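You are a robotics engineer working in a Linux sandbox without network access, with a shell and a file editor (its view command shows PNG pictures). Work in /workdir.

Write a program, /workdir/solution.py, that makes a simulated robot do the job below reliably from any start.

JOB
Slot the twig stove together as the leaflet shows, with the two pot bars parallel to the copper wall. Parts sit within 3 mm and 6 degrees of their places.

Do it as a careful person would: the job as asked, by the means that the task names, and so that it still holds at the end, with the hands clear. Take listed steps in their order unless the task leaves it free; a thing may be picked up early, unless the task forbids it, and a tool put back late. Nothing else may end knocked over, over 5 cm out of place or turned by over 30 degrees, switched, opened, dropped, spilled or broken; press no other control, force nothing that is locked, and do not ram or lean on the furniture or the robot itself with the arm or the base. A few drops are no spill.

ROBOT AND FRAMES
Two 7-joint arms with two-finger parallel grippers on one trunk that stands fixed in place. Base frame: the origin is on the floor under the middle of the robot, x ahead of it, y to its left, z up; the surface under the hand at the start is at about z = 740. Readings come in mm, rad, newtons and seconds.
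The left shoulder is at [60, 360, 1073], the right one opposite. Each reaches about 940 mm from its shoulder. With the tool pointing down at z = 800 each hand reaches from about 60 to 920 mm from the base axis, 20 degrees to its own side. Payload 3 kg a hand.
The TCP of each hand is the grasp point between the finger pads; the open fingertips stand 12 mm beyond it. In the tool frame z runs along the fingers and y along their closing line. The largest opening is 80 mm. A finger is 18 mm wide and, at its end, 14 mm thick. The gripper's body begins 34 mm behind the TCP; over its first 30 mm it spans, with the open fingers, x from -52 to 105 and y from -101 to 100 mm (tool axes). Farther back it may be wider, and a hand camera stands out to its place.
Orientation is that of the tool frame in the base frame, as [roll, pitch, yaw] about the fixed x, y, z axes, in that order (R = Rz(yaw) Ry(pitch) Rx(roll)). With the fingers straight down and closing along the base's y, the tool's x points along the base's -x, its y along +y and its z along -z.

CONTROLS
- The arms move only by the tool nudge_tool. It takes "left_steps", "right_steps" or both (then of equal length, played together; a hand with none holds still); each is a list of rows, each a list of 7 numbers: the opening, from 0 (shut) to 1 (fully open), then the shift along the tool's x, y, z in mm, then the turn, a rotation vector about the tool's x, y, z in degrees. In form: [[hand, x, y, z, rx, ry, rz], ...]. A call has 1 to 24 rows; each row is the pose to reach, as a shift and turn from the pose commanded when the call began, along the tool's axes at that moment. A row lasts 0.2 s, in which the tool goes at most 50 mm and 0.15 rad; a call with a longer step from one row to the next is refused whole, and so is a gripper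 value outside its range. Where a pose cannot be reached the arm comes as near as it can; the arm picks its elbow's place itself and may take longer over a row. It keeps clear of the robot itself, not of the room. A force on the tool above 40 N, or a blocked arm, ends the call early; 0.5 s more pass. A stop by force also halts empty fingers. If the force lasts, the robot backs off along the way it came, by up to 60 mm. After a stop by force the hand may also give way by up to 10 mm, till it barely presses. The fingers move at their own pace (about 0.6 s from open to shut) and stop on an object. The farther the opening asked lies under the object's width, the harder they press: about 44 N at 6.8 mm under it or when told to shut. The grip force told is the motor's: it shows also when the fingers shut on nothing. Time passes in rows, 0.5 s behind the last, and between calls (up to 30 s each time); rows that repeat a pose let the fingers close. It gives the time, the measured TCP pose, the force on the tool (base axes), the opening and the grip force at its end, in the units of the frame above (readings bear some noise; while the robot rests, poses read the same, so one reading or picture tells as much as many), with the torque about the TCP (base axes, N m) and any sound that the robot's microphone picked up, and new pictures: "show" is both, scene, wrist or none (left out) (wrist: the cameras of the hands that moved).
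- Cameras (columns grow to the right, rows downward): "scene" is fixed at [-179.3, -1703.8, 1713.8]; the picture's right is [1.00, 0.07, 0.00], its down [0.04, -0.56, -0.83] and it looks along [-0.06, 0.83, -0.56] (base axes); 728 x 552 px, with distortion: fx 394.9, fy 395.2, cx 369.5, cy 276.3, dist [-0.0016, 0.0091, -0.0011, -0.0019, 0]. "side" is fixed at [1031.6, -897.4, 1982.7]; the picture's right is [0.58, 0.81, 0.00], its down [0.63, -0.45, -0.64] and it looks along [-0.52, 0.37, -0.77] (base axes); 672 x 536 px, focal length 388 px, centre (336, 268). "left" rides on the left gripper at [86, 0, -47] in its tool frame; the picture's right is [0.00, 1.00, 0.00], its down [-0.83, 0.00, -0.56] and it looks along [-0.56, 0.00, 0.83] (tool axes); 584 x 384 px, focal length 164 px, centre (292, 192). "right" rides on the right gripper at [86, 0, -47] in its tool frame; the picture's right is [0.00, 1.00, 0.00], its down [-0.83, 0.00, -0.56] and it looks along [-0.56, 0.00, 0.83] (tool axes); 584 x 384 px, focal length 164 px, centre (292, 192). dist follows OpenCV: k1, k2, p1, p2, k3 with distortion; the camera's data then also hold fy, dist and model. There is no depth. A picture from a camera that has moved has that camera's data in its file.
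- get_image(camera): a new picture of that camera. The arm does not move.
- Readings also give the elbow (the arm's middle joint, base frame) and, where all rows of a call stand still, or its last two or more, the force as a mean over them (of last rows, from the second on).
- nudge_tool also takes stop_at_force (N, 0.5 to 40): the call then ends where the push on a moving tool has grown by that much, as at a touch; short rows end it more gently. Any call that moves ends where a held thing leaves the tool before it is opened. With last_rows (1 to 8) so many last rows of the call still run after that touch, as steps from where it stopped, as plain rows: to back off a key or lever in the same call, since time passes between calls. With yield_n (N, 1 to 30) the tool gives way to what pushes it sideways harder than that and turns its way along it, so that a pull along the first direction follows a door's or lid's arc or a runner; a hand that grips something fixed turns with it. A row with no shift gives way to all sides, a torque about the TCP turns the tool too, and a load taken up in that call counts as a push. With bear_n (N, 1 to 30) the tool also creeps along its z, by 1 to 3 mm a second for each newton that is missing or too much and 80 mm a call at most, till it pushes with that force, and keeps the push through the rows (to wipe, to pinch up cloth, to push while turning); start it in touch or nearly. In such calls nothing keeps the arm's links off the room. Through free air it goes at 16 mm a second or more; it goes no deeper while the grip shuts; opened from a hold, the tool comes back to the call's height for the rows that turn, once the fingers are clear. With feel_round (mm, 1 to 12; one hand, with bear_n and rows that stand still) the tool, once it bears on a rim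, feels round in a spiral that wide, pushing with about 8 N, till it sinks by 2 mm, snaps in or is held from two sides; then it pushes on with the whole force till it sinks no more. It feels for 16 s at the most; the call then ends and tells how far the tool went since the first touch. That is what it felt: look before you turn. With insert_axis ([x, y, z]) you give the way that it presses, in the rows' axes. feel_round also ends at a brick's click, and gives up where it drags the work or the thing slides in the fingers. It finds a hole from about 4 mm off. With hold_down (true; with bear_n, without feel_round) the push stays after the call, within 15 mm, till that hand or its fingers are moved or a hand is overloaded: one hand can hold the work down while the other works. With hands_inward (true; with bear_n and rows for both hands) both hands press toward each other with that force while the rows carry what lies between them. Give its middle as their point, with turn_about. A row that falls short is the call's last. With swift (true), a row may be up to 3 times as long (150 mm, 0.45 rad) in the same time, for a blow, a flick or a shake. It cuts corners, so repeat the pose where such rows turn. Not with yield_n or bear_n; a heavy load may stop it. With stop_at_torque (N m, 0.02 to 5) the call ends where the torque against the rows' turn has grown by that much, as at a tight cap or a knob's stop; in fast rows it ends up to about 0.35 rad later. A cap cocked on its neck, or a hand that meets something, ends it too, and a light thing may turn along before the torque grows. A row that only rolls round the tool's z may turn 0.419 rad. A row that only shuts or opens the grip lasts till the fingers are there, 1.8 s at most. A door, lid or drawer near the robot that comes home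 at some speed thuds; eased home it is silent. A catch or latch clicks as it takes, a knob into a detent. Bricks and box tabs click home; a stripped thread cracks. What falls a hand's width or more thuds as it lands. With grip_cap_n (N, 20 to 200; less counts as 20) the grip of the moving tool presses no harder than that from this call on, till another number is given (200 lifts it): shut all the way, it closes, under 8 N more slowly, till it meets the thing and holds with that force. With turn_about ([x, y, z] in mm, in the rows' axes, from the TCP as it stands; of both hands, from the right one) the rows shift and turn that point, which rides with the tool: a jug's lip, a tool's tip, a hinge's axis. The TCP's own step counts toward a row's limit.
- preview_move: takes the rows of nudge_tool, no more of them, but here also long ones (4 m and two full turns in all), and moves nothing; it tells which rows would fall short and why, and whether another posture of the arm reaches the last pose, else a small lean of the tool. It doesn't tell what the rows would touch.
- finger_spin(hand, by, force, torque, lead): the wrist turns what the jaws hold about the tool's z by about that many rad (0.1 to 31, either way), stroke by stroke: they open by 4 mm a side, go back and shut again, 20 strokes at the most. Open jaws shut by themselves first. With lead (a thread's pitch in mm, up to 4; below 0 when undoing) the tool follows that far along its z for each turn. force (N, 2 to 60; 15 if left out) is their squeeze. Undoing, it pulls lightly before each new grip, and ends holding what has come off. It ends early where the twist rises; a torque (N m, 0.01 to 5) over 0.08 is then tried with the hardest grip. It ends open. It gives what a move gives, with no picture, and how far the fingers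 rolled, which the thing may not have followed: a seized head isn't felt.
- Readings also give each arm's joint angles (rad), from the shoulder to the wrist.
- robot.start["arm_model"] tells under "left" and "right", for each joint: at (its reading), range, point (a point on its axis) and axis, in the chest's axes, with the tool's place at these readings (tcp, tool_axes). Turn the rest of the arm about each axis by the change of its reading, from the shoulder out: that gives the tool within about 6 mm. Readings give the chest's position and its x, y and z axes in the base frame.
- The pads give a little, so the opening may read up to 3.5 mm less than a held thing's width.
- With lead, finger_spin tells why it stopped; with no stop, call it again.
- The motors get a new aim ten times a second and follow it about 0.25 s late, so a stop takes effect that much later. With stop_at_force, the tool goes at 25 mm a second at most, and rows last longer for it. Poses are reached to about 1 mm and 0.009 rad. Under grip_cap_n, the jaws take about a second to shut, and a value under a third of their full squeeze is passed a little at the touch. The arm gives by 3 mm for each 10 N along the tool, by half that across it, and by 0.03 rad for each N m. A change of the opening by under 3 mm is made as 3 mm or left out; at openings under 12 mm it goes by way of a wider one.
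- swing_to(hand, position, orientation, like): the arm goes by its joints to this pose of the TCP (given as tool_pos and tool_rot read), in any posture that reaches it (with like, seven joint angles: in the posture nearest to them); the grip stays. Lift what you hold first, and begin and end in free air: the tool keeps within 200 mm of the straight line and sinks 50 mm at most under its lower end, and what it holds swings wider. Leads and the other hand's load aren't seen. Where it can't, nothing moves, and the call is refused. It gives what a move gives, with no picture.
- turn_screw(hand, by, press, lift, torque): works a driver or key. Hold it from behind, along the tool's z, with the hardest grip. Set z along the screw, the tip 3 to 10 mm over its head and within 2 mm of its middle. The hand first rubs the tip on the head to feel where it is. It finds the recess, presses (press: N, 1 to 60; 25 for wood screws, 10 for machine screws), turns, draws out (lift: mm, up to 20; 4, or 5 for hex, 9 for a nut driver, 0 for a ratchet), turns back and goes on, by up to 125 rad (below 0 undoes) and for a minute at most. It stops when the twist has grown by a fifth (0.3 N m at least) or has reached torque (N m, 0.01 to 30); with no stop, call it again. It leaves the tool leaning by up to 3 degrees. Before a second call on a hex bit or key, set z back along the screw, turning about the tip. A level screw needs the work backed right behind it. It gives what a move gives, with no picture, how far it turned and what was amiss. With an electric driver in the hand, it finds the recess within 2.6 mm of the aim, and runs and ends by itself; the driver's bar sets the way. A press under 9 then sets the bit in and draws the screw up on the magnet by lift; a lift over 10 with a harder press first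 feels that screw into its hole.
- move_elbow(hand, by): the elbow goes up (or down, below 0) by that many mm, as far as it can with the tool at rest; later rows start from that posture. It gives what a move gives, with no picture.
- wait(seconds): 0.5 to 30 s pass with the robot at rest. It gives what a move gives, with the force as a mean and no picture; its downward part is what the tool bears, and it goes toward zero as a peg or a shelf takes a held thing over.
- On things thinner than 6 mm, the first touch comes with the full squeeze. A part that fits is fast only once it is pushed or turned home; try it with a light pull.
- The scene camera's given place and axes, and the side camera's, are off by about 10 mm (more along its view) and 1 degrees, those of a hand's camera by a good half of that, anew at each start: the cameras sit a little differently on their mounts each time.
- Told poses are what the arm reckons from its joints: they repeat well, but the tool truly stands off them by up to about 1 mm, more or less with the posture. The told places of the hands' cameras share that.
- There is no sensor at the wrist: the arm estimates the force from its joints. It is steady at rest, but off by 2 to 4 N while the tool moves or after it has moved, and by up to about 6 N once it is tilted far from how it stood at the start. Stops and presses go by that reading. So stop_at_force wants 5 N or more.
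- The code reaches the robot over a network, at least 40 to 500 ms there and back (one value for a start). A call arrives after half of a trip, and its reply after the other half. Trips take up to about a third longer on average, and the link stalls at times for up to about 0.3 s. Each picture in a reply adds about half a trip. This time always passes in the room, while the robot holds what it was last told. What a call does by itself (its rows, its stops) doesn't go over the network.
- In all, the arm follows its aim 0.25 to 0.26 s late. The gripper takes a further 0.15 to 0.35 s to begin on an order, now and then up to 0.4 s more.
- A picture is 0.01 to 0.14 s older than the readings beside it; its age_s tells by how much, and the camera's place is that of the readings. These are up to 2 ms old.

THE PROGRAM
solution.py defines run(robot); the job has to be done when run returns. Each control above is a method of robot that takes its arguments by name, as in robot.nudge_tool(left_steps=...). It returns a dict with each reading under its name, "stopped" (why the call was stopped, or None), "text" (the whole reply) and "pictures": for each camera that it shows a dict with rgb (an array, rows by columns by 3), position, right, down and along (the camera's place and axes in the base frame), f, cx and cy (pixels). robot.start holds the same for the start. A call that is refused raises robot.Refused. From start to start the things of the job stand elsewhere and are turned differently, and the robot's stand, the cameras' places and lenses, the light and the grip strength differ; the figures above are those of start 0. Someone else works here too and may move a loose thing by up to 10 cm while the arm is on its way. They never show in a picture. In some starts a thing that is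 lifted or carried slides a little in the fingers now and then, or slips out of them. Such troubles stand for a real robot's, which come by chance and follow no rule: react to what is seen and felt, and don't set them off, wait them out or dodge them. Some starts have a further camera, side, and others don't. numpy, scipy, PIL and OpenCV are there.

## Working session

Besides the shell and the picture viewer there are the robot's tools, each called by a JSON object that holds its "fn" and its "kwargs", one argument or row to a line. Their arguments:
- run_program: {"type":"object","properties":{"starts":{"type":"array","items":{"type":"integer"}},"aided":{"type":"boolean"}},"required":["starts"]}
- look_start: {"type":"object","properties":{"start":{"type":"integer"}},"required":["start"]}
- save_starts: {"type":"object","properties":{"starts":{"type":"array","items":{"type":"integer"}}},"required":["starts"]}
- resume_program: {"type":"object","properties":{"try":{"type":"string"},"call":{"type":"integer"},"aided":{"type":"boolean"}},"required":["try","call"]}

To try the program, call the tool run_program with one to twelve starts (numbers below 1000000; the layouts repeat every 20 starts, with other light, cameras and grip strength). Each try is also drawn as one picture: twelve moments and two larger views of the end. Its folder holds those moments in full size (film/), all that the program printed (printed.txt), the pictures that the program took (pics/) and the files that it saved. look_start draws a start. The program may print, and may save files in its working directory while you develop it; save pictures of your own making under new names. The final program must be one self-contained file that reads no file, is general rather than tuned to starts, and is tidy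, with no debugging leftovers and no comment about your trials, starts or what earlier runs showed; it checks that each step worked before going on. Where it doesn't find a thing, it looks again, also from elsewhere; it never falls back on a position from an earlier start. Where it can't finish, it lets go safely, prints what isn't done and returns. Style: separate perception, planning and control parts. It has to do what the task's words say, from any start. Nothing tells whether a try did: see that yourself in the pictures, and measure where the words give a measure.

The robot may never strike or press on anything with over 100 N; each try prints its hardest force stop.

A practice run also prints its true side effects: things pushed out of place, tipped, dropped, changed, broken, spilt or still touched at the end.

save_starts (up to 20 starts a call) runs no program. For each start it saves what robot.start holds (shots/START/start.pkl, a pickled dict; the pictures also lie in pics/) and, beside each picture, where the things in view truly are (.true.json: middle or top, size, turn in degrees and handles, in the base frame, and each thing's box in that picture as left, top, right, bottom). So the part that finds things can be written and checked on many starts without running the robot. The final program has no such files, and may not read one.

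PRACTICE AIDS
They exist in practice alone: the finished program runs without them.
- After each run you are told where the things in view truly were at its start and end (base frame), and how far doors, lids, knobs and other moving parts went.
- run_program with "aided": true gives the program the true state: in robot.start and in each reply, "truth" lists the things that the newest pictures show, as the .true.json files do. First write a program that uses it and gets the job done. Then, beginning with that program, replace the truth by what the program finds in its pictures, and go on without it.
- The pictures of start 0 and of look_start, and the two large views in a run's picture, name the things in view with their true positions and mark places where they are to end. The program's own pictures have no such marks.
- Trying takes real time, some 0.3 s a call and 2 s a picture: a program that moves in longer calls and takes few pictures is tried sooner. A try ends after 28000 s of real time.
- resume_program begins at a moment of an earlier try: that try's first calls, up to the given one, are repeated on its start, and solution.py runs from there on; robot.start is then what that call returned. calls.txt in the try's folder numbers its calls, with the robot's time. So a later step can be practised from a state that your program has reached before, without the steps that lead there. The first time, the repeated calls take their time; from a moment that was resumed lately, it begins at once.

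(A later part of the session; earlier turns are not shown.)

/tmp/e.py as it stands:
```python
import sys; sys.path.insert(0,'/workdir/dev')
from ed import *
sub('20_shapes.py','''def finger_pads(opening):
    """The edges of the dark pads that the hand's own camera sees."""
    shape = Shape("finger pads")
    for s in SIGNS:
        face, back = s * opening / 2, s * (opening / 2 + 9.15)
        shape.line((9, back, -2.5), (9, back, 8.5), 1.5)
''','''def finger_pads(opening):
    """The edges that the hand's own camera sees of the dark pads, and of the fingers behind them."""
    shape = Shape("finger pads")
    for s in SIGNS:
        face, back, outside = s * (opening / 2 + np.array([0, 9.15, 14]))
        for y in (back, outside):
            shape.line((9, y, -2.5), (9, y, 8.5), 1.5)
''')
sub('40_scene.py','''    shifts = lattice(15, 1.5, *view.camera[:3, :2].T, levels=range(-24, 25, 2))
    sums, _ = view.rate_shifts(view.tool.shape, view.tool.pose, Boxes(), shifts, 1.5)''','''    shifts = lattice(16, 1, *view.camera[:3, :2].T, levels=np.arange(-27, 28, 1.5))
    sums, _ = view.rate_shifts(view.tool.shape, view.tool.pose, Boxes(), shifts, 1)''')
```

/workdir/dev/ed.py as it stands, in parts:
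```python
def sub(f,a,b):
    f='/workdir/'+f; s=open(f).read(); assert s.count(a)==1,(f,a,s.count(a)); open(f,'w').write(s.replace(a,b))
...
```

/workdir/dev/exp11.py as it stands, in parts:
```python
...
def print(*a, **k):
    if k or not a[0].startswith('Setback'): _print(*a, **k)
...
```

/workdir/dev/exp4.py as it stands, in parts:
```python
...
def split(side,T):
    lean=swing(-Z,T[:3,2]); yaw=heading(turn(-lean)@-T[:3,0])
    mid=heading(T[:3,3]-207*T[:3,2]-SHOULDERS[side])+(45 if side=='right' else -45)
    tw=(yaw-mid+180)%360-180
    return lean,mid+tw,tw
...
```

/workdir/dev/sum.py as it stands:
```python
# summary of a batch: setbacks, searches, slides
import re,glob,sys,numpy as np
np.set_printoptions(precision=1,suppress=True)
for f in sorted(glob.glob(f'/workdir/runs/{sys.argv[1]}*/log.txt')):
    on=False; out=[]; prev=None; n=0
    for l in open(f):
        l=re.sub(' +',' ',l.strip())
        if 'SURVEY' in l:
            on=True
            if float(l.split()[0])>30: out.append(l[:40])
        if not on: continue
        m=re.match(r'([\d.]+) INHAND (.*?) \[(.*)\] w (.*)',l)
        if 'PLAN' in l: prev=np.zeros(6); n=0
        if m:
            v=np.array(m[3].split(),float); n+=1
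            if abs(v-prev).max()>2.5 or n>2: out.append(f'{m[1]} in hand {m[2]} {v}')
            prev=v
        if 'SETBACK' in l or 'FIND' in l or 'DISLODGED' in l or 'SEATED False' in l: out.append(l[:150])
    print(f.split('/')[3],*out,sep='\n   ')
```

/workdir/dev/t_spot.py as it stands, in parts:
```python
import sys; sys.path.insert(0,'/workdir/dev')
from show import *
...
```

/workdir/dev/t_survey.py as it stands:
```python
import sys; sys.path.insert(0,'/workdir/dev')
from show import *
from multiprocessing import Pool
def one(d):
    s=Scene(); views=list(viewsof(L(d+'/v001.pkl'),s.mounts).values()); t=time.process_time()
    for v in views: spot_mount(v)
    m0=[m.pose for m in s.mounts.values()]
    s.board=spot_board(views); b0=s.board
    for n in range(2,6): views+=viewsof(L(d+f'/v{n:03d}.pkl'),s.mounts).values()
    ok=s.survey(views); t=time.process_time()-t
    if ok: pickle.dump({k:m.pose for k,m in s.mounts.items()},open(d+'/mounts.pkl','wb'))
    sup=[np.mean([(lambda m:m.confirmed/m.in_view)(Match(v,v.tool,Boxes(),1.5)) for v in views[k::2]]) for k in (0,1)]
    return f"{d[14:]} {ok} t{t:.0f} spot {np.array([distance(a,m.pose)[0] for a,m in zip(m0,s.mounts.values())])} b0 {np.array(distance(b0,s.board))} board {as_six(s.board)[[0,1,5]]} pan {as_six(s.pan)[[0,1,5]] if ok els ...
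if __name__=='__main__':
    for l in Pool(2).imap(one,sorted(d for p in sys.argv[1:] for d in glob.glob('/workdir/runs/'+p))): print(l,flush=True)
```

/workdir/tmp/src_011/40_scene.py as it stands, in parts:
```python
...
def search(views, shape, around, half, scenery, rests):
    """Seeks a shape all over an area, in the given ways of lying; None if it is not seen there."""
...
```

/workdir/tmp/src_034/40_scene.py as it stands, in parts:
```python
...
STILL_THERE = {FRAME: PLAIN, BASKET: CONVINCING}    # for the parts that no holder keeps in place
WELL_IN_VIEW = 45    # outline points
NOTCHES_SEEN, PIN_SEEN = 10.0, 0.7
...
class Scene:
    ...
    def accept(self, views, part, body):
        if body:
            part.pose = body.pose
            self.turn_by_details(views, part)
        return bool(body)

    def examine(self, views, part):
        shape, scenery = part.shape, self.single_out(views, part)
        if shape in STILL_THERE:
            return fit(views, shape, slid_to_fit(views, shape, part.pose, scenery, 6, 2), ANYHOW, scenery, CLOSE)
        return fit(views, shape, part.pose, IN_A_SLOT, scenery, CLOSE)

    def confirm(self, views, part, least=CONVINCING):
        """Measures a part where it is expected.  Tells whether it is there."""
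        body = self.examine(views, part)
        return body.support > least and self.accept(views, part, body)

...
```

```bash
cd /workdir; sed -i "s#sub('20#sub('src/20#; s#sub('40#sub('src/40#" /tmp/e.py; python /tmp/e.py; diff -r src tmp/src_034; cd dev; sed -i 's/^    if ok: pickle.dump.*$/    old=L(sorted(glob.glob(d+"\/v*.pkl"))[-1])["state"]["mounts"]/; s/ b0 {np.array(distance(b0,s.board))} board.*pads/ vs old {np.array([distance(old[k],m.pose) for k,m in s.mounts.items()]).ravel()} pads/' t_survey.py; time python t_survey.py '03[234]_start*' '020_start5[78]' '027_start113'
```

```text
diff -r src/20_shapes.py tmp/src_034/20_shapes.py
274c274
<     """The edges that the hand's own camera sees of the dark pads, and of the fingers behind them."""
---
>     """The edges of the dark pads that the hand's own camera sees."""
277,279c277,278
<         face, back, outside = s * (opening / 2 + np.array([0, 9.15, 14]))
<         for y in (back, outside):
<             shape.line((9, y, -2.5), (9, y, 8.5), 1.5)
---
>         face, back = s * opening / 2, s * (opening / 2 + 9.15)
>         shape.line((9, back, -2.5), (9, back, 8.5), 1.5)
diff -r src/40_scene.py tmp/src_034/40_scene.py
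17,18c17,18
<     shifts = lattice(16, 1, *view.camera[:3, :2].T, levels=np.arange(-27, 28, 1.5))
<     sums, _ = view.rate_shifts(view.tool.shape, view.tool.pose, Boxes(), shifts, 1)
---
>     shifts = lattice(15, 1.5, *view.camera[:3, :2].T, levels=range(-24, 25, 2))
>     sums, _ = view.rate_shifts(view.tool.shape, view.tool.pose, Boxes(), shifts, 1.5)
020_start57 True t9 spot [0.66 0.98] vs old [0.02 0.01 0.05 0.01] pads [0.95 0.96] tools 0.8
020_start58 True t9 spot [0.98 0.97] vs old [0.08 0.02 0.02 0.01] pads [0.93 0.98] tools 0.8
027_start113 True t13 spot [2.47 1.01] vs old [0.05 0.   0.03 0.  ] pads [0.97 0.98] tools 0.8
032_start148 True t12 spot [0.78 0.62] vs old [0.03 0.02 0.02 0.02] pads [0.97 0.95] tools 0.7
032_start149 True t14 spot [1.51 0.22] vs old [0.04 0.01 0.02 0.  ] pads [0.96 0.96] tools 0.7
032_start150 True t14 spot [2.07 0.87] vs old [0.05 0.01 0.06 0.01] pads [0.92 0.95] tools 1.0
032_start151 True t14 spot [0.54 2.03] vs old [0.12 0.01 0.05 0.01] pads [0.93 0.95] tools 0.8
032_start152 True t13 spot [0.46 1.23] vs old [0.03 0.01 0.11 0.02] pads [0.95 0.99] tools 0.6
032_start153 True t14 spot [1.18 1.68] vs old [0.04 0.   0.09 0.  ] pads [0.91 0.98] tools 0.7
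032_start154 True t13 spot [0.9  0.86] vs old [0.02 0.01 0.04 0.01] pads [0.96 0.96] tools 0.8
032_start155 True t14 spot [1.27 1.63] vs old [0.07 0.   0.02 0.  ] pads [0.97 0.95] tools 0.9
032_start156 True t14 spot [0.99 1.86] vs old [0.15 0.01 0.06 0.01] pads [0.94 0.99] tools 0.8
032_start157 True t14 spot [1.08 0.76] vs old [0.06 0.01 0.   0.01] pads [0.98 0.98] tools 1.1
032_start158 True t14 spot [1.29 0.84] vs old [0.06 0.01 0.02 0.  ] pads [0.96 0.97] tools 0.8
032_start161 True t14 spot [1.01 0.38] vs old [0.02 0.   0.05 0.01] pads [0.98 0.96] tools 1.1
033_start159 True t14 spot [0.64 0.8 ] vs old [0.04 0.01 0.1  0.01] pads [0.92 0.97] tools 1.3
033_start160 True t14 spot [1.01 1.07] vs old [0.05 0.01 0.06 0.01] pads [0.97 0.97] tools 0.5
033_start162 True t14 spot [1.23 0.58] vs old [0.04 0.01 0.02 0.01] pads [0.98 0.95] tools 1.0
033_start163 True t14 spot [1.16 1.09] vs old [0.09 0.   0.07 0.01] pads [0.95 0.98] tools 0.6
033_start164 True t14 spot [0.88 1.13] vs old [0.05 0.01 0.07 0.01] pads [0.97 0.98] tools 0.9
033_start165 True t15 spot [0.94 0.86] vs old [0.13 0.01 0.02 0.01] pads [0.97 0.95] tools 0.7
033_start166 True t14 spot [1.51 1.  ] vs old [0.03 0.01 0.05 0.  ] pads [0.95 0.96] tools 0.7
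033_start167 True t15 spot [0.77 1.1 ] vs old [0.06 0.02 0.11 0.02] pads [0.96 0.97] tools 0.8
033_start168 True t14 spot [0.46 0.65] vs old [0.06 0.01 0.11 0.  ] pads [0.97 0.96] tools 0.7
033_start169 True t15 spot [1.1  1.15] vs old [0.02 0.01 0.11 0.01] pads [0.96 0.95] tools 1.0
033_start170 True t14 spot [0.9  1.85] vs old [0.06 0.01 0.08 0.01] pads [0.91 0.91] tools 1.0
033_start171 True t14 spot [1.5  0.18] vs old [0.03 0.01 0.1  0.01] pads [0.95 0.96] tools 0.9
034_start160 True t14 spot [1.   1.06] vs old [0.05 0.01 0.05 0.01] pads [0.97 0.97] tools 0.6
034_start172 True t15 spot [1.92 0.82] vs old [0.08 0.01 0.05 0.01] pads [0.96 0.97] tools 0.7
034_start173 True t15 spot [0.69 0.31] vs old [0.01 0.01 0.04 0.01] pads [0.96 0.95] tools 0.8
034_start174 True t14 spot [0.7  0.47] vs old [0.06 0.01 0.05 0.  ] pads [0.96 0.98] tools 0.7
034_start175 True t14 spot [0.42 1.58] vs old [0.05 0.   0.06 0.  ] pads [0.97 0.96] tools 0.6
034_start176 True t14 spot [1.12 1.05] vs old [1.24 0.17 0.21 0.09] pads [0.84 0.98] tools 0.8
034_start177 True t14 spot [0.58 1.18] vs old [0.02 0.   0.01 0.  ] pads [0.96 0.96] tools 0.7
034_start178 True t13 spot [0.69 1.2 ] vs old [0.02 0.   0.02 0.01] pads [0.97 0.98] tools 1.2
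034_start179 True t13 spot [1.18 0.95] vs old [0.02 0.   0.05 0.  ] pads [0.96 0.95] tools 1.2
034_start180 True t15 spot [0.46 1.21] vs old [0.04 0.01 0.03 0.  ] pads [0.98 0.97] tools 0.6
034_start181 True t13 spot [1.04 0.47] vs old [0.1  0.01 0.09 0.  ] pads [0.95 0.97] tools 0.7
034_start182 True t14 spot [1.63 1.01] vs old [0.04 0.01 0.02 0.  ] pads [0.96 0.97] tools 0.8
real	4m42.740s
user	8m52.562s
sys	0m5.419s
```

```bash
cd /workdir; python - <<'E'
import glob,re,collections
R=collections.defaultdict(list)
for d in sorted(glob.glob('runs/03[234]_start*')+glob.glob('runs/02[79]_start*')):
    L=open(d+'/log.txt').read().split('\n')
    for i,l in enumerate(L):
        m=re.search(r'PLAN ([a-z ]+) \(',l)
        if m:
            for k in L[i+1:i+40]:
                f=re.search(r'fit '+m[1]+r' ([\d.]+)/(\d+)',k)
                if f: R[m[1]].append((int(f[2]),float(f[1]),d[5:])); break
for k,v in R.items():
    print(k,len(v),'lowest in_view',[x[:2] for x in sorted(v)[:14]],'\n   lowest support',[x[:2] for x in sorted(v,key=lambda x:x[1])[:12]])
E
```

```text
fire basket 64 lowest in_view [(59, 0.85), (59, 0.91), (60, 0.89), (61, 0.81), (61, 0.85), (62, 0.84), (62, 0.88), (62, 0.9), (63, 0.62), (63, 0.87), (64, 0.73), (65, 0.26), (65, 0.73), (65, 0.89)] 
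   lowest support [(69, 0.12), (66, 0.17), (65, 0.26), (63, 0.62), (74, 0.66), (70, 0.67), (66, 0.69), (68, 0.71), (75, 0.72), (71, 0.72), (64, 0.73), (65, 0.73)]
corner post 242 lowest in_view [(33, 0.77), (33, 0.82), (36, 0.81), (37, 0.84), (38, 0.73), (39, 0.78), (39, 0.82), (40, 0.74), (40, 0.8), (40, 0.81), (41, 0.74), (41, 0.83), (41, 0.86), (41, 0.87)] 
   lowest support [(47, 0.62), (69, 0.63), (47, 0.7), (46, 0.7), (53, 0.7), (74, 0.71), (56, 0.71), (56, 0.71), (52, 0.71), (62, 0.71), (60, 0.71), (46, 0.71)]
vented wall 193 lowest in_view [(45, 0.23), (54, 0.73), (57, 0.74), (57, 0.77), (59, 0.79), (59, 0.85), (60, 0.71), (61, 0.61), (61, 0.75), (61, 0.76), (62, 0.66), (62, 0.79), (62, 0.82), (63, 0.63)] 
   lowest support [(45, 0.23), (74, 0.45), (84, 0.47), (80, 0.5), (80, 0.5), (85, 0.53), (86, 0.53), (87, 0.54), (82, 0.55), (73, 0.55), (84, 0.55), (67, 0.55)]
copper wall 60 lowest in_view [(53, 0.81), (53, 0.82), (56, 0.82), (66, 0.82), (68, 0.75), (68, 0.81), (69, 0.54), (69, 0.79), (69, 0.88), (70, 0.83), (70, 0.84), (70, 0.84), (70, 0.87), (71, 0.73)] 
   lowest support [(69, 0.54), (73, 0.71), (75, 0.72), (73, 0.73), (71, 0.73), (75, 0.74), (68, 0.75), (73, 0.77), (74, 0.77), (72, 0.78), (74, 0.78), (76, 0.79)]
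top frame 73 lowest in_view [(137, 0.96), (138, 0.96), (140, 0.95), (141, 0.95), (143, 0.93), (144, 0.96), (145, 0.95), (145, 0.95), (145, 0.95), (145, 0.96), (145, 0.96), (145, 0.96), (145, 0.96), (145, 0.96)] 
   lowest support [(163, 0.14), (171, 0.15), (163, 0.19), (146, 0.91), (168, 0.92), (172, 0.92), (143, 0.93), (175, 0.93), (161, 0.93), (149, 0.94), (149, 0.94), (179, 0.94)]
pot bar 118 lowest in_view [(6, 0.27), (6, 0.45), (8, 0.38), (9, 0.55), (10, 0.51), (10, 0.53), (10, 0.57), (10, 0.65), (11, 0.5), (11, 0.54), (12, 0.56), (13, 0.42), (13, 0.59), (14, 0.42)] 
   lowest support [(6, 0.27), (8, 0.38), (19, 0.39), (16, 0.4), (13, 0.42), (14, 0.42), (23, 0.44), (17, 0.45), (6, 0.45), (15, 0.46), (19, 0.46), (17, 0.49)]
```

```bash
cd /workdir; cat > /tmp/e.py <<'E'
import sys; sys.path.insert(0,'/workdir/dev')
from ed import *
sub('src/40_scene.py','WELL_IN_VIEW = 45    # outline points','BARELY_IN_VIEW, WELL_IN_VIEW = 25, 45    # outline points')
sub('src/40_scene.py','''        """Measures a part where it is expected.  Tells whether it is there."""
        body = self.examine(views, part)
        return body.support > least and self.accept(views, part, body)''','''        """Measures a part where it is expected.  Tells whether it is there, as far as the views can show."""
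        body = self.examine(views, part)
        return (body.support > least or body.in_view < BARELY_IN_VIEW) and self.accept(views, part, body)''')
E
python /tmp/e.py; cat dev/build.sh; dev/build.sh
```

```text
#!/bin/bash
cd /workdir; if [ "$1" = final ]; then cat src/[1-8]*.py > solution.py; else cat src/[1-8]*.py dev/tail.py $1 > solution.py; fi; python -c "import solution" && wc -l solution.py; rm -rf __pycache__
2069 solution.py
```

{"fn": "run_program", "kwargs": {
  "starts": [176,177,183,184,185,186,187,188,189,190,191,192],
  "aided": true
}}

```text
start 176: the program ran to its end; ended at 552 s after 283 calls; force stops 0; side effects: none; picture: runs/035_start176/film.png
truly, at the start (base frame, mm): black fire basket middle [617.0, 136.0, 766.0], turned -86.0 degrees; grooved corner post middle [634.0, -105.0, 805.0], turned -90.0 degrees; grooved corner post middle [634.0, -165.0, 805.0], turned -90.0 degrees; grooved corner post middle [634.0, -225.0, 805.0], turned -90.0 degrees; grooved corner post middle [634.0, -285.0, 805.0], turned -90.0 degrees; vented stove wall middle [640.0, 310.0, 790.0], turned -90.0 degrees; vented stove wall middle [705.0, 310.0, 790.0], turned -90.0 degrees; vented stove wall middle [770.0, 310.0, 790.0], turned -90.0 degrees; copper feed wall middle [834.0, 310.0, 790.0], turned -90.0 degrees; black top frame middle [779.0, -145.0, 758.0], turned -90.0 degrees; pot bar middle [779.0, -255.0, 761.0], turned 0.0 degrees; pot bar middle [779.0, -310.0, 761.0], turned 0.0 degrees; square ash pan middle [754.0, 30.0, 765.0], turned -90.0 degrees; twig stove board middle [729.0, 30.0, 751.0], turned -90.0 degrees
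truly, at the end (base frame, mm): black fire basket middle [754.0, 30.0, 778.0], turned 32.0 degrees; grooved corner post middle [808.0, 84.0, 817.0], turned 0.0 degrees; grooved corner post middle [700.0, -24.0, 817.0], turned -90.0 degrees; grooved corner post middle [700.0, 84.0, 817.0], turned -180.0 degrees; grooved corner post middle [808.0, -24.0, 817.0], turned 180.0 degrees; vented stove wall middle [808.0, 30.0, 822.0], turned -90.0 degrees; vented stove wall middle [754.0, -24.0, 822.0], turned 0.0 degrees; vented stove wall middle [754.0, 84.0, 822.0], turned 0.0 degrees; copper feed wall middle [700.0, 30.0, 822.0], turned -90.0 degrees; black top frame middle [753.0, 31.0, 872.0], turned -90.0 degrees; pot bar middle [776.0, 31.0, 878.0], turned 90.0 degrees; pot bar middle [731.0, 31.0, 878.0], turned 90.0 degrees
Setback: stopped in row 4 (right hand): the held thing left the tool; the commanded pose is now the measured one
The stove is assembled.

start 177: the program ran to its end; ended at 569 s after 279 calls; force stops 0; side effects: none; picture: runs/035_start177/film.png
truly, at the start (base frame, mm): black fire basket middle [574.0, 118.0, 765.0], turned -90.0 degrees; grooved corner post middle [634.0, -55.0, 805.0], turned -90.0 degrees; grooved corner post middle [634.0, -115.0, 805.0], turned -90.0 degrees; grooved corner post middle [634.0, -175.0, 805.0], turned -90.0 degrees; grooved corner post middle [634.0, -235.0, 805.0], turned -90.0 degrees; vented stove wall middle [640.0, 360.0, 790.0], turned -90.0 degrees; vented stove wall middle [705.0, 360.0, 790.0], turned -90.0 degrees; vented stove wall middle [770.0, 360.0, 790.0], turned -90.0 degrees; copper feed wall middle [834.0, 360.0, 790.0], turned -90.0 degrees;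 black top frame middle [770.0, -96.0, 758.0], turned -64.0 degrees; pot bar middle [779.0, -205.0, 761.0], turned 0.0 degrees; pot bar middle [779.0, -260.0, 761.0], turned 0.0 degrees; square ash pan middle [754.0, 80.0, 765.0], turned -90.0 degrees; twig stove board middle [729.0, 80.0, 751.0], turned -90.0 degrees
truly, at the end (base frame, mm): black fire basket middle [754.0, 80.0, 778.0], turned 150.0 degrees; grooved corner post middle [808.0, 134.0, 817.0], turned 0.0 degrees; grooved corner post middle [700.0, 134.0, 817.0], turned 180.0 degrees; grooved corner post middle [700.0, 26.0, 817.0], turned -90.0 degrees; grooved corner post middle [808.0, 26.0, 817.0], turned 180.0 degrees; vented stove wall middle [754.0, 26.0, 822.0], turned 0.0 degrees; vented stove wall middle [754.0, 134.0, 822.0], turned 0.0 degrees; vented stove wall middle [808.0, 81.0, 822.0], turned -90.0 degrees; copper feed wall middle [700.0, 81.0, 822.0], turned -90.0 degrees; black top frame middle [753.0, 80.0, 872.0], turned -90.0 degrees; pot bar middle [775.0, 81.0, 878.0], turned 90.0 degrees; pot bar middle [732.0, 81.0, 878.0], turned 90.0 degrees
The stove is assembled.

start 183: the program ran to its end; ended at 471 s after 268 calls; force stops 0; side effects: none; picture: runs/035_start183/film.png
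truly, at the start (base frame, mm): black fire basket middle [610.0, -10.0, 766.0], turned 54.0 degrees; grooved corner post middle [634.0, -105.0, 805.0], turned -90.0 degrees; grooved corner post middle [634.0, -165.0, 805.0], turned -90.0 degrees; grooved corner post middle [634.0, -225.0, 805.0], turned -90.0 degrees; grooved corner post middle [634.0, -285.0, 805.0], turned -90.0 degrees; vented stove wall middle [640.0, 310.0, 790.0], turned -90.0 degrees; vented stove wall middle [705.0, 310.0, 790.0], turned -90.0 degrees; vented stove wall middle [770.0, 310.0, 790.0], turned -90.0 degrees; copper feed wall middle [834.0, 310.0, 790.0], turned -90.0 degrees; black top frame middle [747.0, -156.0, 758.0], turned 70.0 degrees; pot bar middle [779.0, -255.0, 761.0], turned 0.0 degrees; pot bar middle [779.0, -310.0, 761.0], turned 0.0 degrees; square ash pan middle [754.0, 30.0, 765.0], turned -90.0 degrees; twig stove board middle [729.0, 30.0, 751.0], turned -90.0 degrees; twig stove leaflet middle [1035.0, 38.0, 873.0], turned -90.0 degrees
truly, at the end (base frame, mm): black fire basket middle [754.0, 30.0, 778.0], turned 78.0 degrees; grooved corner post middle [808.0, 84.0, 817.0], turned 0.0 degrees; grooved corner post middle [700.0, 84.0, 817.0], turned -180.0 degrees; grooved corner post middle [700.0, -24.0, 817.0], turned -90.0 degrees; grooved corner post middle [808.0, -24.0, 817.0], turned -180.0 degrees; vented stove wall middle [808.0, 30.0, 822.0], turned -90.0 degrees; vented stove wall middle [754.0, -24.0, 822.0], turned 0.0 degrees; vented stove wall middle [754.0, 84.0, 822.0], turned 0.0 degrees; copper feed wall middle [700.0, 30.0, 822.0], turned -90.0 degrees; black top frame middle [753.0, 30.0, 873.0], turned 90.0 degrees; pot bar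 middle [776.0, 31.0, 879.0], turned 90.0 degrees; pot bar middle [732.0, 31.0, 879.0], turned 90.0 degrees
The stove is assembled.

start 184: the program ran to its end; ended at 495 s after 270 calls; force stops 0; side effects: none; picture: runs/035_start184/film.png
truly, at the start (base frame, mm): black fire basket middle [616.0, 83.0, 766.0], turned 121.0 degrees; grooved corner post middle [484.0, -205.0, 805.0], turned -90.0 degrees; grooved corner post middle [484.0, -265.0, 805.0], turned -90.0 degrees; grooved corner post middle [484.0, -325.0, 805.0], turned -90.0 degrees; grooved corner post middle [484.0, -385.0, 805.0], turned -90.0 degrees; vented stove wall middle [490.0, 210.0, 790.0], turned -90.0 degrees; vented stove wall middle [555.0, 210.0, 790.0], turned -90.0 degrees; vented stove wall middle [620.0, 210.0, 790.0], turned -90.0 degrees; copper feed wall middle [684.0, 210.0, 790.0], turned -90.0 degrees; black top frame middle [629.0, -245.0, 758.0], turned -90.0 degrees; pot bar middle [629.0, -355.0, 761.0], turned 0.0 degrees; pot bar middle [629.0, -410.0, 761.0], turned 0.0 degrees; square ash pan middle [604.0, -70.0, 765.0], turned -90.0 degrees; twig stove board middle [579.0, -70.0, 751.0], turned -90.0 degrees
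truly, at the end (base frame, mm): black fire basket middle [604.0, -70.0, 778.0], turned -163.0 degrees; grooved corner post middle [658.0, -124.0, 817.0], turned -90.0 degrees; grooved corner post middle [658.0, -16.0, 817.0], turned -90.0 degrees; grooved corner post middle [550.0, -124.0, 817.0], turned -90.0 degrees; grooved corner post middle [550.0, -16.0, 817.0], turned -90.0 degrees; vented stove wall middle [604.0, -16.0, 822.0], turned 0.0 degrees; vented stove wall middle [604.0, -124.0, 822.0], turned 0.0 degrees; vented stove wall middle [658.0, -70.0, 822.0], turned -90.0 degrees; copper feed wall middle [550.0, -69.0, 822.0], turned -90.0 degrees; black top frame middle [604.0, -70.0, 873.0], turned -90.0 degrees; pot bar middle [582.0, -70.0, 879.0], turned 90.0 degrees; pot bar middle [626.0, -69.0, 879.0], turned 90.0 degrees; teal pack towel middle [616.0, -812.0, 761.0], its own corners [[712.0, -731.0, 741.0], [686.0, -805.0, 741.0], [575.0, -914.0, 758.0], [632.0, -741.0, 747.0]], 22% lying open
The stove is assembled.

start 185: the program ran to its end; ended at 510 s after 289 calls; force stops 0; side effects: none; picture: runs/035_start185/film.png
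truly, at the start (base frame, mm): black fire basket middle [468.0, 182.0, 764.0], turned 103.0 degrees; grooved corner post middle [534.0, -55.0, 805.0], turned -90.0 degrees; grooved corner post middle [534.0, -115.0, 805.0], turned -90.0 degrees; grooved corner post middle [534.0, -175.0, 805.0], turned -90.0 degrees; grooved corner post middle [534.0, -235.0, 805.0], turned -90.0 degrees; vented stove wall middle [540.0, 360.0, 790.0], turned -90.0 degrees; vented stove wall middle [605.0, 360.0, 790.0], turned -90.0 degrees; vented stove wall middle [670.0, 360.0, 790.0], turned -90.0 degrees; copper feed wall middle [734.0, 360.0, 790.0], turned -90.0 degrees; black top frame middle [684.0, -73.0, 758.0], turned -179.0 degrees; pot bar middle [679.0, -205.0, 761.0], turned 0.0 degrees; pot bar middle [679.0, -260.0, 761.0], turned 0.0 degrees; square ash pan middle [654.0, 80.0, 765.0], turned -90.0 degrees; twig stove board middle [629.0, 80.0, 751.0], turned -90.0 degrees; twig stove leaflet middle [921.0, 16.0, 873.0], turned -85.0 degrees
truly, at the end (base frame, mm): black fire basket middle [654.0, 80.0, 778.0], turned 132.0 degrees; grooved corner post middle [708.0, 26.0, 817.0], turned -90.0 degrees; grooved corner post middle [600.0, 26.0, 817.0], turned -90.0 degrees; grooved corner post middle [600.0, 134.0, 817.0], turned -90.0 degrees; grooved corner post middle [708.0, 134.0, 817.0], turned 180.0 degrees; vented stove wall middle [654.0, 134.0, 822.0], turned 0.0 degrees; vented stove wall middle [653.0, 26.0, 822.0], turned 0.0 degrees; vented stove wall middle [708.0, 80.0, 822.0], turned -90.0 degrees; copper feed wall middle [600.0, 81.0, 822.0], turned -90.0 degrees; black top frame middle [653.0, 80.0, 872.0], turned -90.0 degrees; pot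 bar middle [676.0, 81.0, 879.0], turned 90.0 degrees; pot bar middle [632.0, 80.0, 878.0], turned 90.0 degrees
The stove is assembled.

start 186: the program ran to its end; ended at 623 s after 280 calls; force stops 0; side effects: none; picture: runs/035_start186/film.png
truly, at the start (base frame, mm): black fire basket middle [628.0, 181.0, 766.0], turned -102.0 degrees; grooved corner post middle [534.0, -105.0, 805.0], turned -90.0 degrees; grooved corner post middle [534.0, -165.0, 805.0], turned -90.0 degrees; grooved corner post middle [534.0, -225.0, 805.0], turned -90.0 degrees; grooved corner post middle [534.0, -285.0, 805.0], turned -90.0 degrees; vented stove wall middle [540.0, 310.0, 790.0], turned -90.0 degrees; vented stove wall middle [605.0, 310.0, 790.0], turned -90.0 degrees; vented stove wall middle [670.0, 310.0, 790.0], turned -90.0 degrees; copper feed wall middle [734.0, 310.0, 790.0], turned -90.0 degrees; black top frame middle [667.0, -139.0, 758.0], turned -80.0 degrees; pot bar middle [679.0, -255.0, 761.0], turned 0.0 degrees; pot bar middle [679.0, -310.0, 761.0], turned 0.0 degrees; square ash pan middle [654.0, 30.0, 765.0], turned -90.0 degrees; twig stove board middle [629.0, 30.0, 751.0], turned -90.0 degrees; twig stove leaflet middle [914.0, -74.0, 873.0], turned -87.0 degrees
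truly, at the end (base frame, mm): black fire basket middle [654.0, 31.0, 778.0], turned -152.0 degrees; grooved corner post middle [708.0, -24.0, 817.0], turned -90.0 degrees; grooved corner post middle [708.0, 84.0, 817.0], turned 90.0 degrees; grooved corner post middle [600.0, -24.0, 817.0], turned -90.0 degrees; grooved corner post middle [600.0, 84.0, 817.0], turned -90.0 degrees; vented stove wall middle [654.0, 84.0, 822.0], turned 0.0 degrees; vented stove wall middle [653.0, -23.0, 822.0], turned 0.0 degrees; vented stove wall middle [708.0, 30.0, 822.0], turned -90.0 degrees; copper feed wall middle [600.0, 31.0, 822.0], turned -90.0 degrees; black top frame middle [654.0, 30.0, 873.0], turned -90.0 degrees; pot bar middle [676.0, 31.0, 879.0], turned 90.0 degrees; pot bar middle [632.0, 30.0, 879.0], turned 90.0 degrees
Setback: the top frame is not seen where it was
The stove is assembled.

start 187: the program ran to its end; ended at 499 s after 259 calls; force stops 0; side effects: none; picture: runs/035_start187/film.png
truly, at the start (base frame, mm): black fire basket middle [524.0, -70.0, 765.0], turned -132.0 degrees; grooved corner post middle [584.0, -155.0, 805.0], turned -90.0 degrees; grooved corner post middle [584.0, -215.0, 805.0], turned -90.0 degrees; grooved corner post middle [584.0, -275.0, 805.0], turned -90.0 degrees; grooved corner post middle [584.0, -335.0, 805.0], turned -90.0 degrees; vented stove wall middle [590.0, 260.0, 790.0], turned -90.0 degrees; vented stove wall middle [655.0, 260.0, 790.0], turned -90.0 degrees; vented stove wall middle [720.0, 260.0, 790.0], turned -90.0 degrees; copper feed wall middle [784.0, 260.0, 790.0], turned -90.0 degrees; black top frame middle [729.0, -195.0, 758.0], turned -90.0 degrees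; pot bar middle [729.0, -305.0, 761.0], turned 0.0 degrees; pot bar middle [729.0, -360.0, 761.0], turned 0.0 degrees; square ash pan middle [704.0, -20.0, 765.0], turned -90.0 degrees; twig stove board middle [679.0, -20.0, 751.0], turned -90.0 degrees; twig stove leaflet middle [981.0, -13.0, 873.0], turned -93.0 degrees
truly, at the end (base frame, mm): black fire basket middle [704.0, -20.0, 778.0], turned 178.0 degrees; grooved corner post middle [758.0, -74.0, 817.0], turned -90.0 degrees; grooved corner post middle [650.0, -74.0, 817.0], turned -90.0 degrees; grooved corner post middle [650.0, 35.0, 817.0], turned -90.0 degrees; grooved corner post middle [758.0, 34.0, 817.0], turned -180.0 degrees; vented stove wall middle [758.0, -20.0, 822.0], turned -90.0 degrees; vented stove wall middle [704.0, -74.0, 822.0], turned 0.0 degrees; vented stove wall middle [704.0, 34.0, 822.0], turned 0.0 degrees; copper feed wall middle [650.0, -19.0, 822.0], turned -90.0 degrees; black top frame middle [703.0, -19.0, 873.0], turned -90.0 degrees; pot bar middle [725.0, -19.0, 879.0], turned 90.0 degrees; pot bar middle [681.0, -19.0, 879.0], turned 90.0 degrees
The stove is assembled.

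start 188: the program ran to its end; ended at 450 s after 266 calls; force stops 0; side effects: none; picture: runs/035_start188/film.png
truly, at the start (base frame, mm): black fire basket middle [486.0, 201.0, 766.0], turned -33.0 degrees; grooved corner post middle [534.0, -55.0, 805.0], turned -90.0 degrees; grooved corner post middle [534.0, -115.0, 805.0], turned -90.0 degrees; grooved corner post middle [534.0, -175.0, 805.0], turned -90.0 degrees; grooved corner post middle [534.0, -235.0, 805.0], turned -90.0 degrees; vented stove wall middle [540.0, 360.0, 790.0], turned -90.0 degrees; vented stove wall middle [605.0, 360.0, 790.0], turned -90.0 degrees; vented stove wall middle [670.0, 360.0, 790.0], turned -90.0 degrees; copper feed wall middle [734.0, 360.0, 790.0], turned -90.0 degrees; black top frame middle [655.0, -98.0, 758.0], turned 48.0 degrees; pot bar middle [679.0, -205.0, 761.0], turned 0.0 degrees; pot bar middle [679.0, -260.0, 761.0], turned 0.0 degrees; square ash pan middle [654.0, 80.0, 765.0], turned -90.0 degrees; twig stove board middle [629.0, 80.0, 751.0], turned -90.0 degrees; twig stove leaflet middle [925.0, 94.0, 873.0], turned -98.0 degrees
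truly, at the end (base frame, mm): black fire basket middle [655.0, 80.0, 778.0], turned -6.0 degrees; grooved corner post middle [708.0, 26.0, 817.0], turned -90.0 degrees; grooved corner post middle [708.0, 134.0, 817.0], turned 90.0 degrees; grooved corner post middle [600.0, 26.0, 817.0], turned -90.0 degrees; grooved corner post middle [600.0, 134.0, 817.0], turned -90.0 degrees; vented stove wall middle [654.0, 134.0, 822.0], turned 0.0 degrees; vented stove wall middle [654.0, 25.0, 822.0], turned 0.0 degrees; vented stove wall middle [708.0, 79.0, 822.0], turned -90.0 degrees; copper feed wall middle [600.0, 80.0, 822.0], turned -90.0 degrees; black top frame middle [653.0, 80.0, 872.0], turned 90.0 degrees; pot bar middle [676.0, 81.0, 878.0], turned 90.0 degrees; pot bar middle [632.0, 80.0, 878.0], turned 90.0 degrees
The stove is assembled.

start 189: the program ran to its end; ended at 552 s after 265 calls; force stops 0; side effects: none; picture: runs/035_start189/film.png
truly, at the start (base frame, mm): black fire basket middle [525.0, 6.0, 766.0], turned 84.0 degrees; grooved corner post middle [584.0, -205.0, 805.0], turned -90.0 degrees; grooved corner post middle [584.0, -265.0, 805.0], turned -90.0 degrees; grooved corner post middle [584.0, -325.0, 805.0], turned -90.0 degrees; grooved corner post middle [584.0, -385.0, 805.0], turned -90.0 degrees; vented stove wall middle [590.0, 210.0, 790.0], turned -90.0 degrees; vented stove wall middle [655.0, 210.0, 790.0], turned -90.0 degrees; vented stove wall middle [720.0, 210.0, 790.0], turned -90.0 degrees; copper feed wall middle [784.0, 210.0, 790.0], turned -90.0 degrees; black top frame middle [729.0, -245.0, 758.0], turned -90.0 degrees; pot bar middle [729.0, -355.0, 761.0], turned 0.0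 degrees; pot bar middle [729.0, -410.0, 761.0], turned 0.0 degrees; square ash pan middle [704.0, -70.0, 765.0], turned -90.0 degrees; twig stove board middle [679.0, -70.0, 751.0], turned -90.0 degrees; twig stove leaflet middle [962.0, -175.0, 873.0], turned -95.0 degrees
truly, at the end (base frame, mm): black fire basket middle [704.0, -70.0, 778.0], turned 175.0 degrees; grooved corner post middle [758.0, -124.0, 817.0], turned -90.0 degrees; grooved corner post middle [650.0, -124.0, 817.0], turned -90.0 degrees; grooved corner post middle [650.0, -15.0, 817.0], turned -90.0 degrees; grooved corner post middle [758.0, -16.0, 817.0], turned -180.0 degrees; vented stove wall middle [704.0, -16.0, 822.0], turned 0.0 degrees; vented stove wall middle [758.0, -70.0, 822.0], turned -90.0 degrees; vented stove wall middle [704.0, -123.0, 822.0], turned 0.0 degrees; copper feed wall middle [650.0, -69.0, 822.0], turned -90.0 degrees; black top frame middle [704.0, -70.0, 873.0], turned -90.0 degrees; pot bar middle [726.0, -70.0, 879.0], turned 90.0 degrees; pot bar middle [682.0, -70.0, 879.0], turned 90.0 degrees
The stove is assembled.

start 190: the program ran to its end; ended at 480 s after 266 calls; force stops 0; side effects: none; picture: runs/035_start190/film.png
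truly, at the start (base frame, mm): black fire basket middle [676.0, 195.0, 766.0], turned -173.0 degrees; grooved corner post middle [584.0, -105.0, 805.0], turned -90.0 degrees; grooved corner post middle [584.0, -165.0, 805.0], turned -90.0 degrees; grooved corner post middle [584.0, -225.0, 805.0], turned -90.0 degrees; grooved corner post middle [584.0, -285.0, 805.0], turned -90.0 degrees; vented stove wall middle [590.0, 310.0, 790.0], turned -90.0 degrees; vented stove wall middle [655.0, 310.0, 790.0], turned -90.0 degrees; vented stove wall middle [720.0, 310.0, 790.0], turned -90.0 degrees; copper feed wall middle [784.0, 310.0, 790.0], turned -90.0 degrees; black top frame middle [729.0, -145.0, 758.0], turned -90.0 degrees; pot bar middle [729.0, -255.0, 761.0], turned 0.0 degrees; pot bar middle [729.0, -310.0, 761.0], turned 0.0 degrees; square ash pan middle [704.0, 30.0, 765.0], turned -90.0 degrees; twig stove board middle [679.0, 30.0, 751.0], turned -90.0 degrees
truly, at the end (base frame, mm): black fire basket middle [704.0, 30.0, 778.0], turned -80.0 degrees; grooved corner post middle [650.0, 84.0, 817.0], turned -90.0 degrees; grooved corner post middle [650.0, -24.0, 817.0], turned -90.0 degrees; grooved corner post middle [758.0, 84.0, 817.0], turned 180.0 degrees; grooved corner post middle [758.0, -24.0, 817.0], turned -180.0 degrees; vented stove wall middle [704.0, 84.0, 822.0], turned 0.0 degrees; vented stove wall middle [704.0, -24.0, 822.0], turned 0.0 degrees; vented stove wall middle [758.0, 29.0, 822.0], turned -90.0 degrees; copper feed wall middle [650.0, 30.0, 822.0], turned -90.0 degrees; black top frame middle [703.0, 30.0, 872.0], turned -90.0 degrees; pot bar middle [726.0, 30.0, 878.0], turned 90.0 degrees; pot bar middle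 [681.0, 30.0, 878.0], turned 90.0 degrees
The stove is assembled.

start 191: the program ran to its end; ended at 456 s after 272 calls; force stops 0; side effects: none; picture: runs/035_start191/film.png
truly, at the start (base frame, mm): black fire basket middle [590.0, 164.0, 766.0], turned -71.0 degrees; grooved corner post middle [634.0, -105.0, 805.0], turned -90.0 degrees; grooved corner post middle [634.0, -165.0, 805.0], turned -90.0 degrees; grooved corner post middle [634.0, -225.0, 805.0], turned -90.0 degrees; grooved corner post middle [634.0, -285.0, 805.0], turned -90.0 degrees; vented stove wall middle [640.0, 310.0, 790.0], turned -90.0 degrees; vented stove wall middle [705.0, 310.0, 790.0], turned -90.0 degrees; vented stove wall middle [770.0, 310.0, 790.0], turned -90.0 degrees; copper feed wall middle [834.0, 310.0, 790.0], turned -90.0 degrees; black top frame middle [806.0, -146.0, 758.0], turned 99.0 degrees; pot bar middle [779.0, -255.0, 761.0], turned 0.0 degrees; pot bar middle [779.0, -310.0, 761.0], turned 0.0 degrees; square ash pan middle [754.0, 30.0, 765.0], turned -90.0 degrees; twig stove board middle [729.0, 30.0, 751.0], turned -90.0 degrees
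truly, at the end (base frame, mm): black fire basket middle [754.0, 30.0, 778.0], turned 74.0 degrees; grooved corner post middle [808.0, 84.0, 817.0], turned 0.0 degrees; grooved corner post middle [700.0, -24.0, 817.0], turned -90.0 degrees; grooved corner post middle [700.0, 84.0, 817.0], turned 180.0 degrees; grooved corner post middle [808.0, -24.0, 817.0], turned -180.0 degrees; vented stove wall middle [808.0, 30.0, 822.0], turned -90.0 degrees; vented stove wall middle [754.0, -24.0, 822.0], turned 0.0 degrees; vented stove wall middle [754.0, 84.0, 822.0], turned 0.0 degrees; copper feed wall middle [700.0, 31.0, 822.0], turned -90.0 degrees; black top frame middle [753.0, 30.0, 872.0], turned 90.0 degrees; pot bar middle [775.0, 31.0, 878.0], turned 90.0 degrees; pot bar middle [731.0, 30.0, 878.0], turned 90.0 degrees
The stove is assembled.

start 192: the program ran to its end; ended at 468 s after 268 calls; force stops 0; side effects: none; picture: runs/035_start192/film.png
truly, at the start (base frame, mm): black fire basket middle [610.0, 61.0, 766.0], turned -122.0 degrees; grooved corner post middle [634.0, -55.0, 805.0], turned -90.0 degrees; grooved corner post middle [634.0, -115.0, 805.0], turned -90.0 degrees; grooved corner post middle [634.0, -175.0, 805.0], turned -90.0 degrees; grooved corner post middle [634.0, -235.0, 805.0], turned -90.0 degrees; vented stove wall middle [640.0, 360.0, 790.0], turned -90.0 degrees; vented stove wall middle [705.0, 360.0, 790.0], turned -90.0 degrees; vented stove wall middle [770.0, 360.0, 790.0], turned -90.0 degrees; copper feed wall middle [834.0, 360.0, 790.0], turned -90.0 degrees; black top frame middle [779.0, -95.0, 758.0], turned -90.0 degrees; pot bar middle [779.0, -205.0, 761.0], turned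 0.0 degrees; pot bar middle [779.0, -260.0, 761.0], turned 0.0 degrees; twig stove board middle [729.0, 80.0, 751.0], turned -90.0 degrees; square ash pan middle [754.0, 80.0, 765.0], turned -90.0 degrees
truly, at the end (base frame, mm): black fire basket middle [753.0, 80.0, 778.0], turned -92.0 degrees; grooved corner post middle [808.0, 135.0, 817.0], turned 0.0 degrees; grooved corner post middle [700.0, 134.0, 817.0], turned 180.0 degrees; grooved corner post middle [700.0, 26.0, 817.0], turned -90.0 degrees; grooved corner post middle [808.0, 26.0, 817.0], turned -180.0 degrees; vented stove wall middle [808.0, 80.0, 822.0], turned -90.0 degrees; vented stove wall middle [754.0, 26.0, 822.0], turned 0.0 degrees; vented stove wall middle [753.0, 134.0, 822.0], turned 0.0 degrees; copper feed wall middle [700.0, 80.0, 822.0], turned -90.0 degrees; black top frame middle [754.0, 81.0, 873.0], turned -89.0 degrees; pot bar middle [776.0, 81.0, 879.0], turned 91.0 degrees; pot bar middle [732.0, 80.0, 879.0], turned 91.0 degrees
The stove is assembled.
```

```bash
cd /workdir; python dev/sum.py 035 2>&1 | cut -c1-220 | head -40; grep -n -E "SETBACK|FIND|PLAN|SEATED" runs/035_start176/log.txt | cut -c1-170 | sed -n 1,16p
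```

```text
035_start176
   384.2 SETBACK in send stopped in row 4 (right hand): the held thing left the tool; the commanded pose is now the measured one
   411.2 FIND top frame True [ 762.15 -144.95 748.6 0.13 0.22 90.75]
   411.2 SEATED False top frame [ 174.41 9.02 -114.48 -0.22 -0.06 0.99]
035_start177
   316.2 in hand vented wall [-1.1  0.2 -1.  -0.5  0.9 -0.3]
035_start183
035_start184
035_start185
   43.2 SURVEY [628.62 80.02 749.34 0.01 -0
035_start186
   436.9 SETBACK in pick_up the top frame is not seen where it was
   461.7 FIND top frame True [ 623.03 -124.14 748.93 0.14 0.06 99.38]
   461.7 SEATED False top frame [ 154.62 -30.14 -114.14 -0.13 0.05 9.52]
035_start187
035_start188
   171.4 in hand corner post [ 0.1  0.1 19.5 -0.1  0.4  0.2]
   348.1 in hand top frame [-0.6  0.1  4.4  0.7 -0.   0.1]
035_start189
035_start190
   366.9 in hand top frame [-2.1  0.  16.4  1.   0.3 -0.7]
035_start191
035_start192
26:  17.8 PLAN fire basket ('left', 10, array([ 617.22,  135.89,  749.12,   -1.17,   -2.13, -122.47]), array([-0.,  0., -0.]))
55:  60.4 SEATED True fire basket [-0.27 -0.24  0.16 -0.75  0.33 -2.3 ]
57:  60.4 PLAN corner post ('right', 20, array([ 633.32, -285.13,  749.1 ,   -0.04,   -0.02,   89.91]), array([ 0., -0.,  0.]))
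86:  96.4 SEATED True corner post [-0.7   0.04 -0.08 -0.03  0.18 -0.06]
87:  96.4 PLAN corner post ('left', 20, array([ 633.6 , -105.13,  749.05,    0.02,   -0.04,  -90.09]), array([-0.,  0., -0.]))
117: 135.8 SEATED True corner post [ 0.16 -0.34  0.06  0.01 -0.11 -0.07]
119: 135.8 PLAN corner post ('right', 0, array([ 633.51, -165.13,  749.07,   -0.01,   -0.03,   -0.09]), array([ 0., -0.,  0.]))
147: 171.5 SEATED True corner post [ 0.33  0.02 -0.23 -0.1   0.04  0.08]
150: 171.5 PLAN corner post ('right', 10, array([ 633.41, -225.13,  749.08,   -0.04,   -0.02,   89.91]), array([ 0., -0.,  0.]))
179: 205.9 SEATED True corner post [ 0.32 -0.57  0.34 -0.04 -0.19 -0.52]
183: 205.9 PLAN vented wall ('left', 20, array([639.25, 309.86, 748.96,   0.02,  -0.04, -90.09]), array([-0., -0.,  0.]))
212: 244.5 SEATED True vented wall [ 0.18  0.33 -0.81  0.3  -0.13  0.3 ]
213: 244.5 PLAN vented wall ('left', 10, array([704.25, 309.76, 749.  ,   0.02,  -0.04, -90.09]), array([-0., -0.,  0.]))
241: 280.2 SEATED True vented wall [ 0.43  0.17 -0.25  0.23  0.49  0.18]
243: 280.2 PLAN vented wall ('left', 0, array([769.25, 309.66, 749.04,   0.02,  -0.04, -90.09]), array([-0., -0.,  0.]))
271: 317.3 SEATED True vented wall [ 0.31 -0.22 -0.03  0.38  0.19 -0.05]
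```

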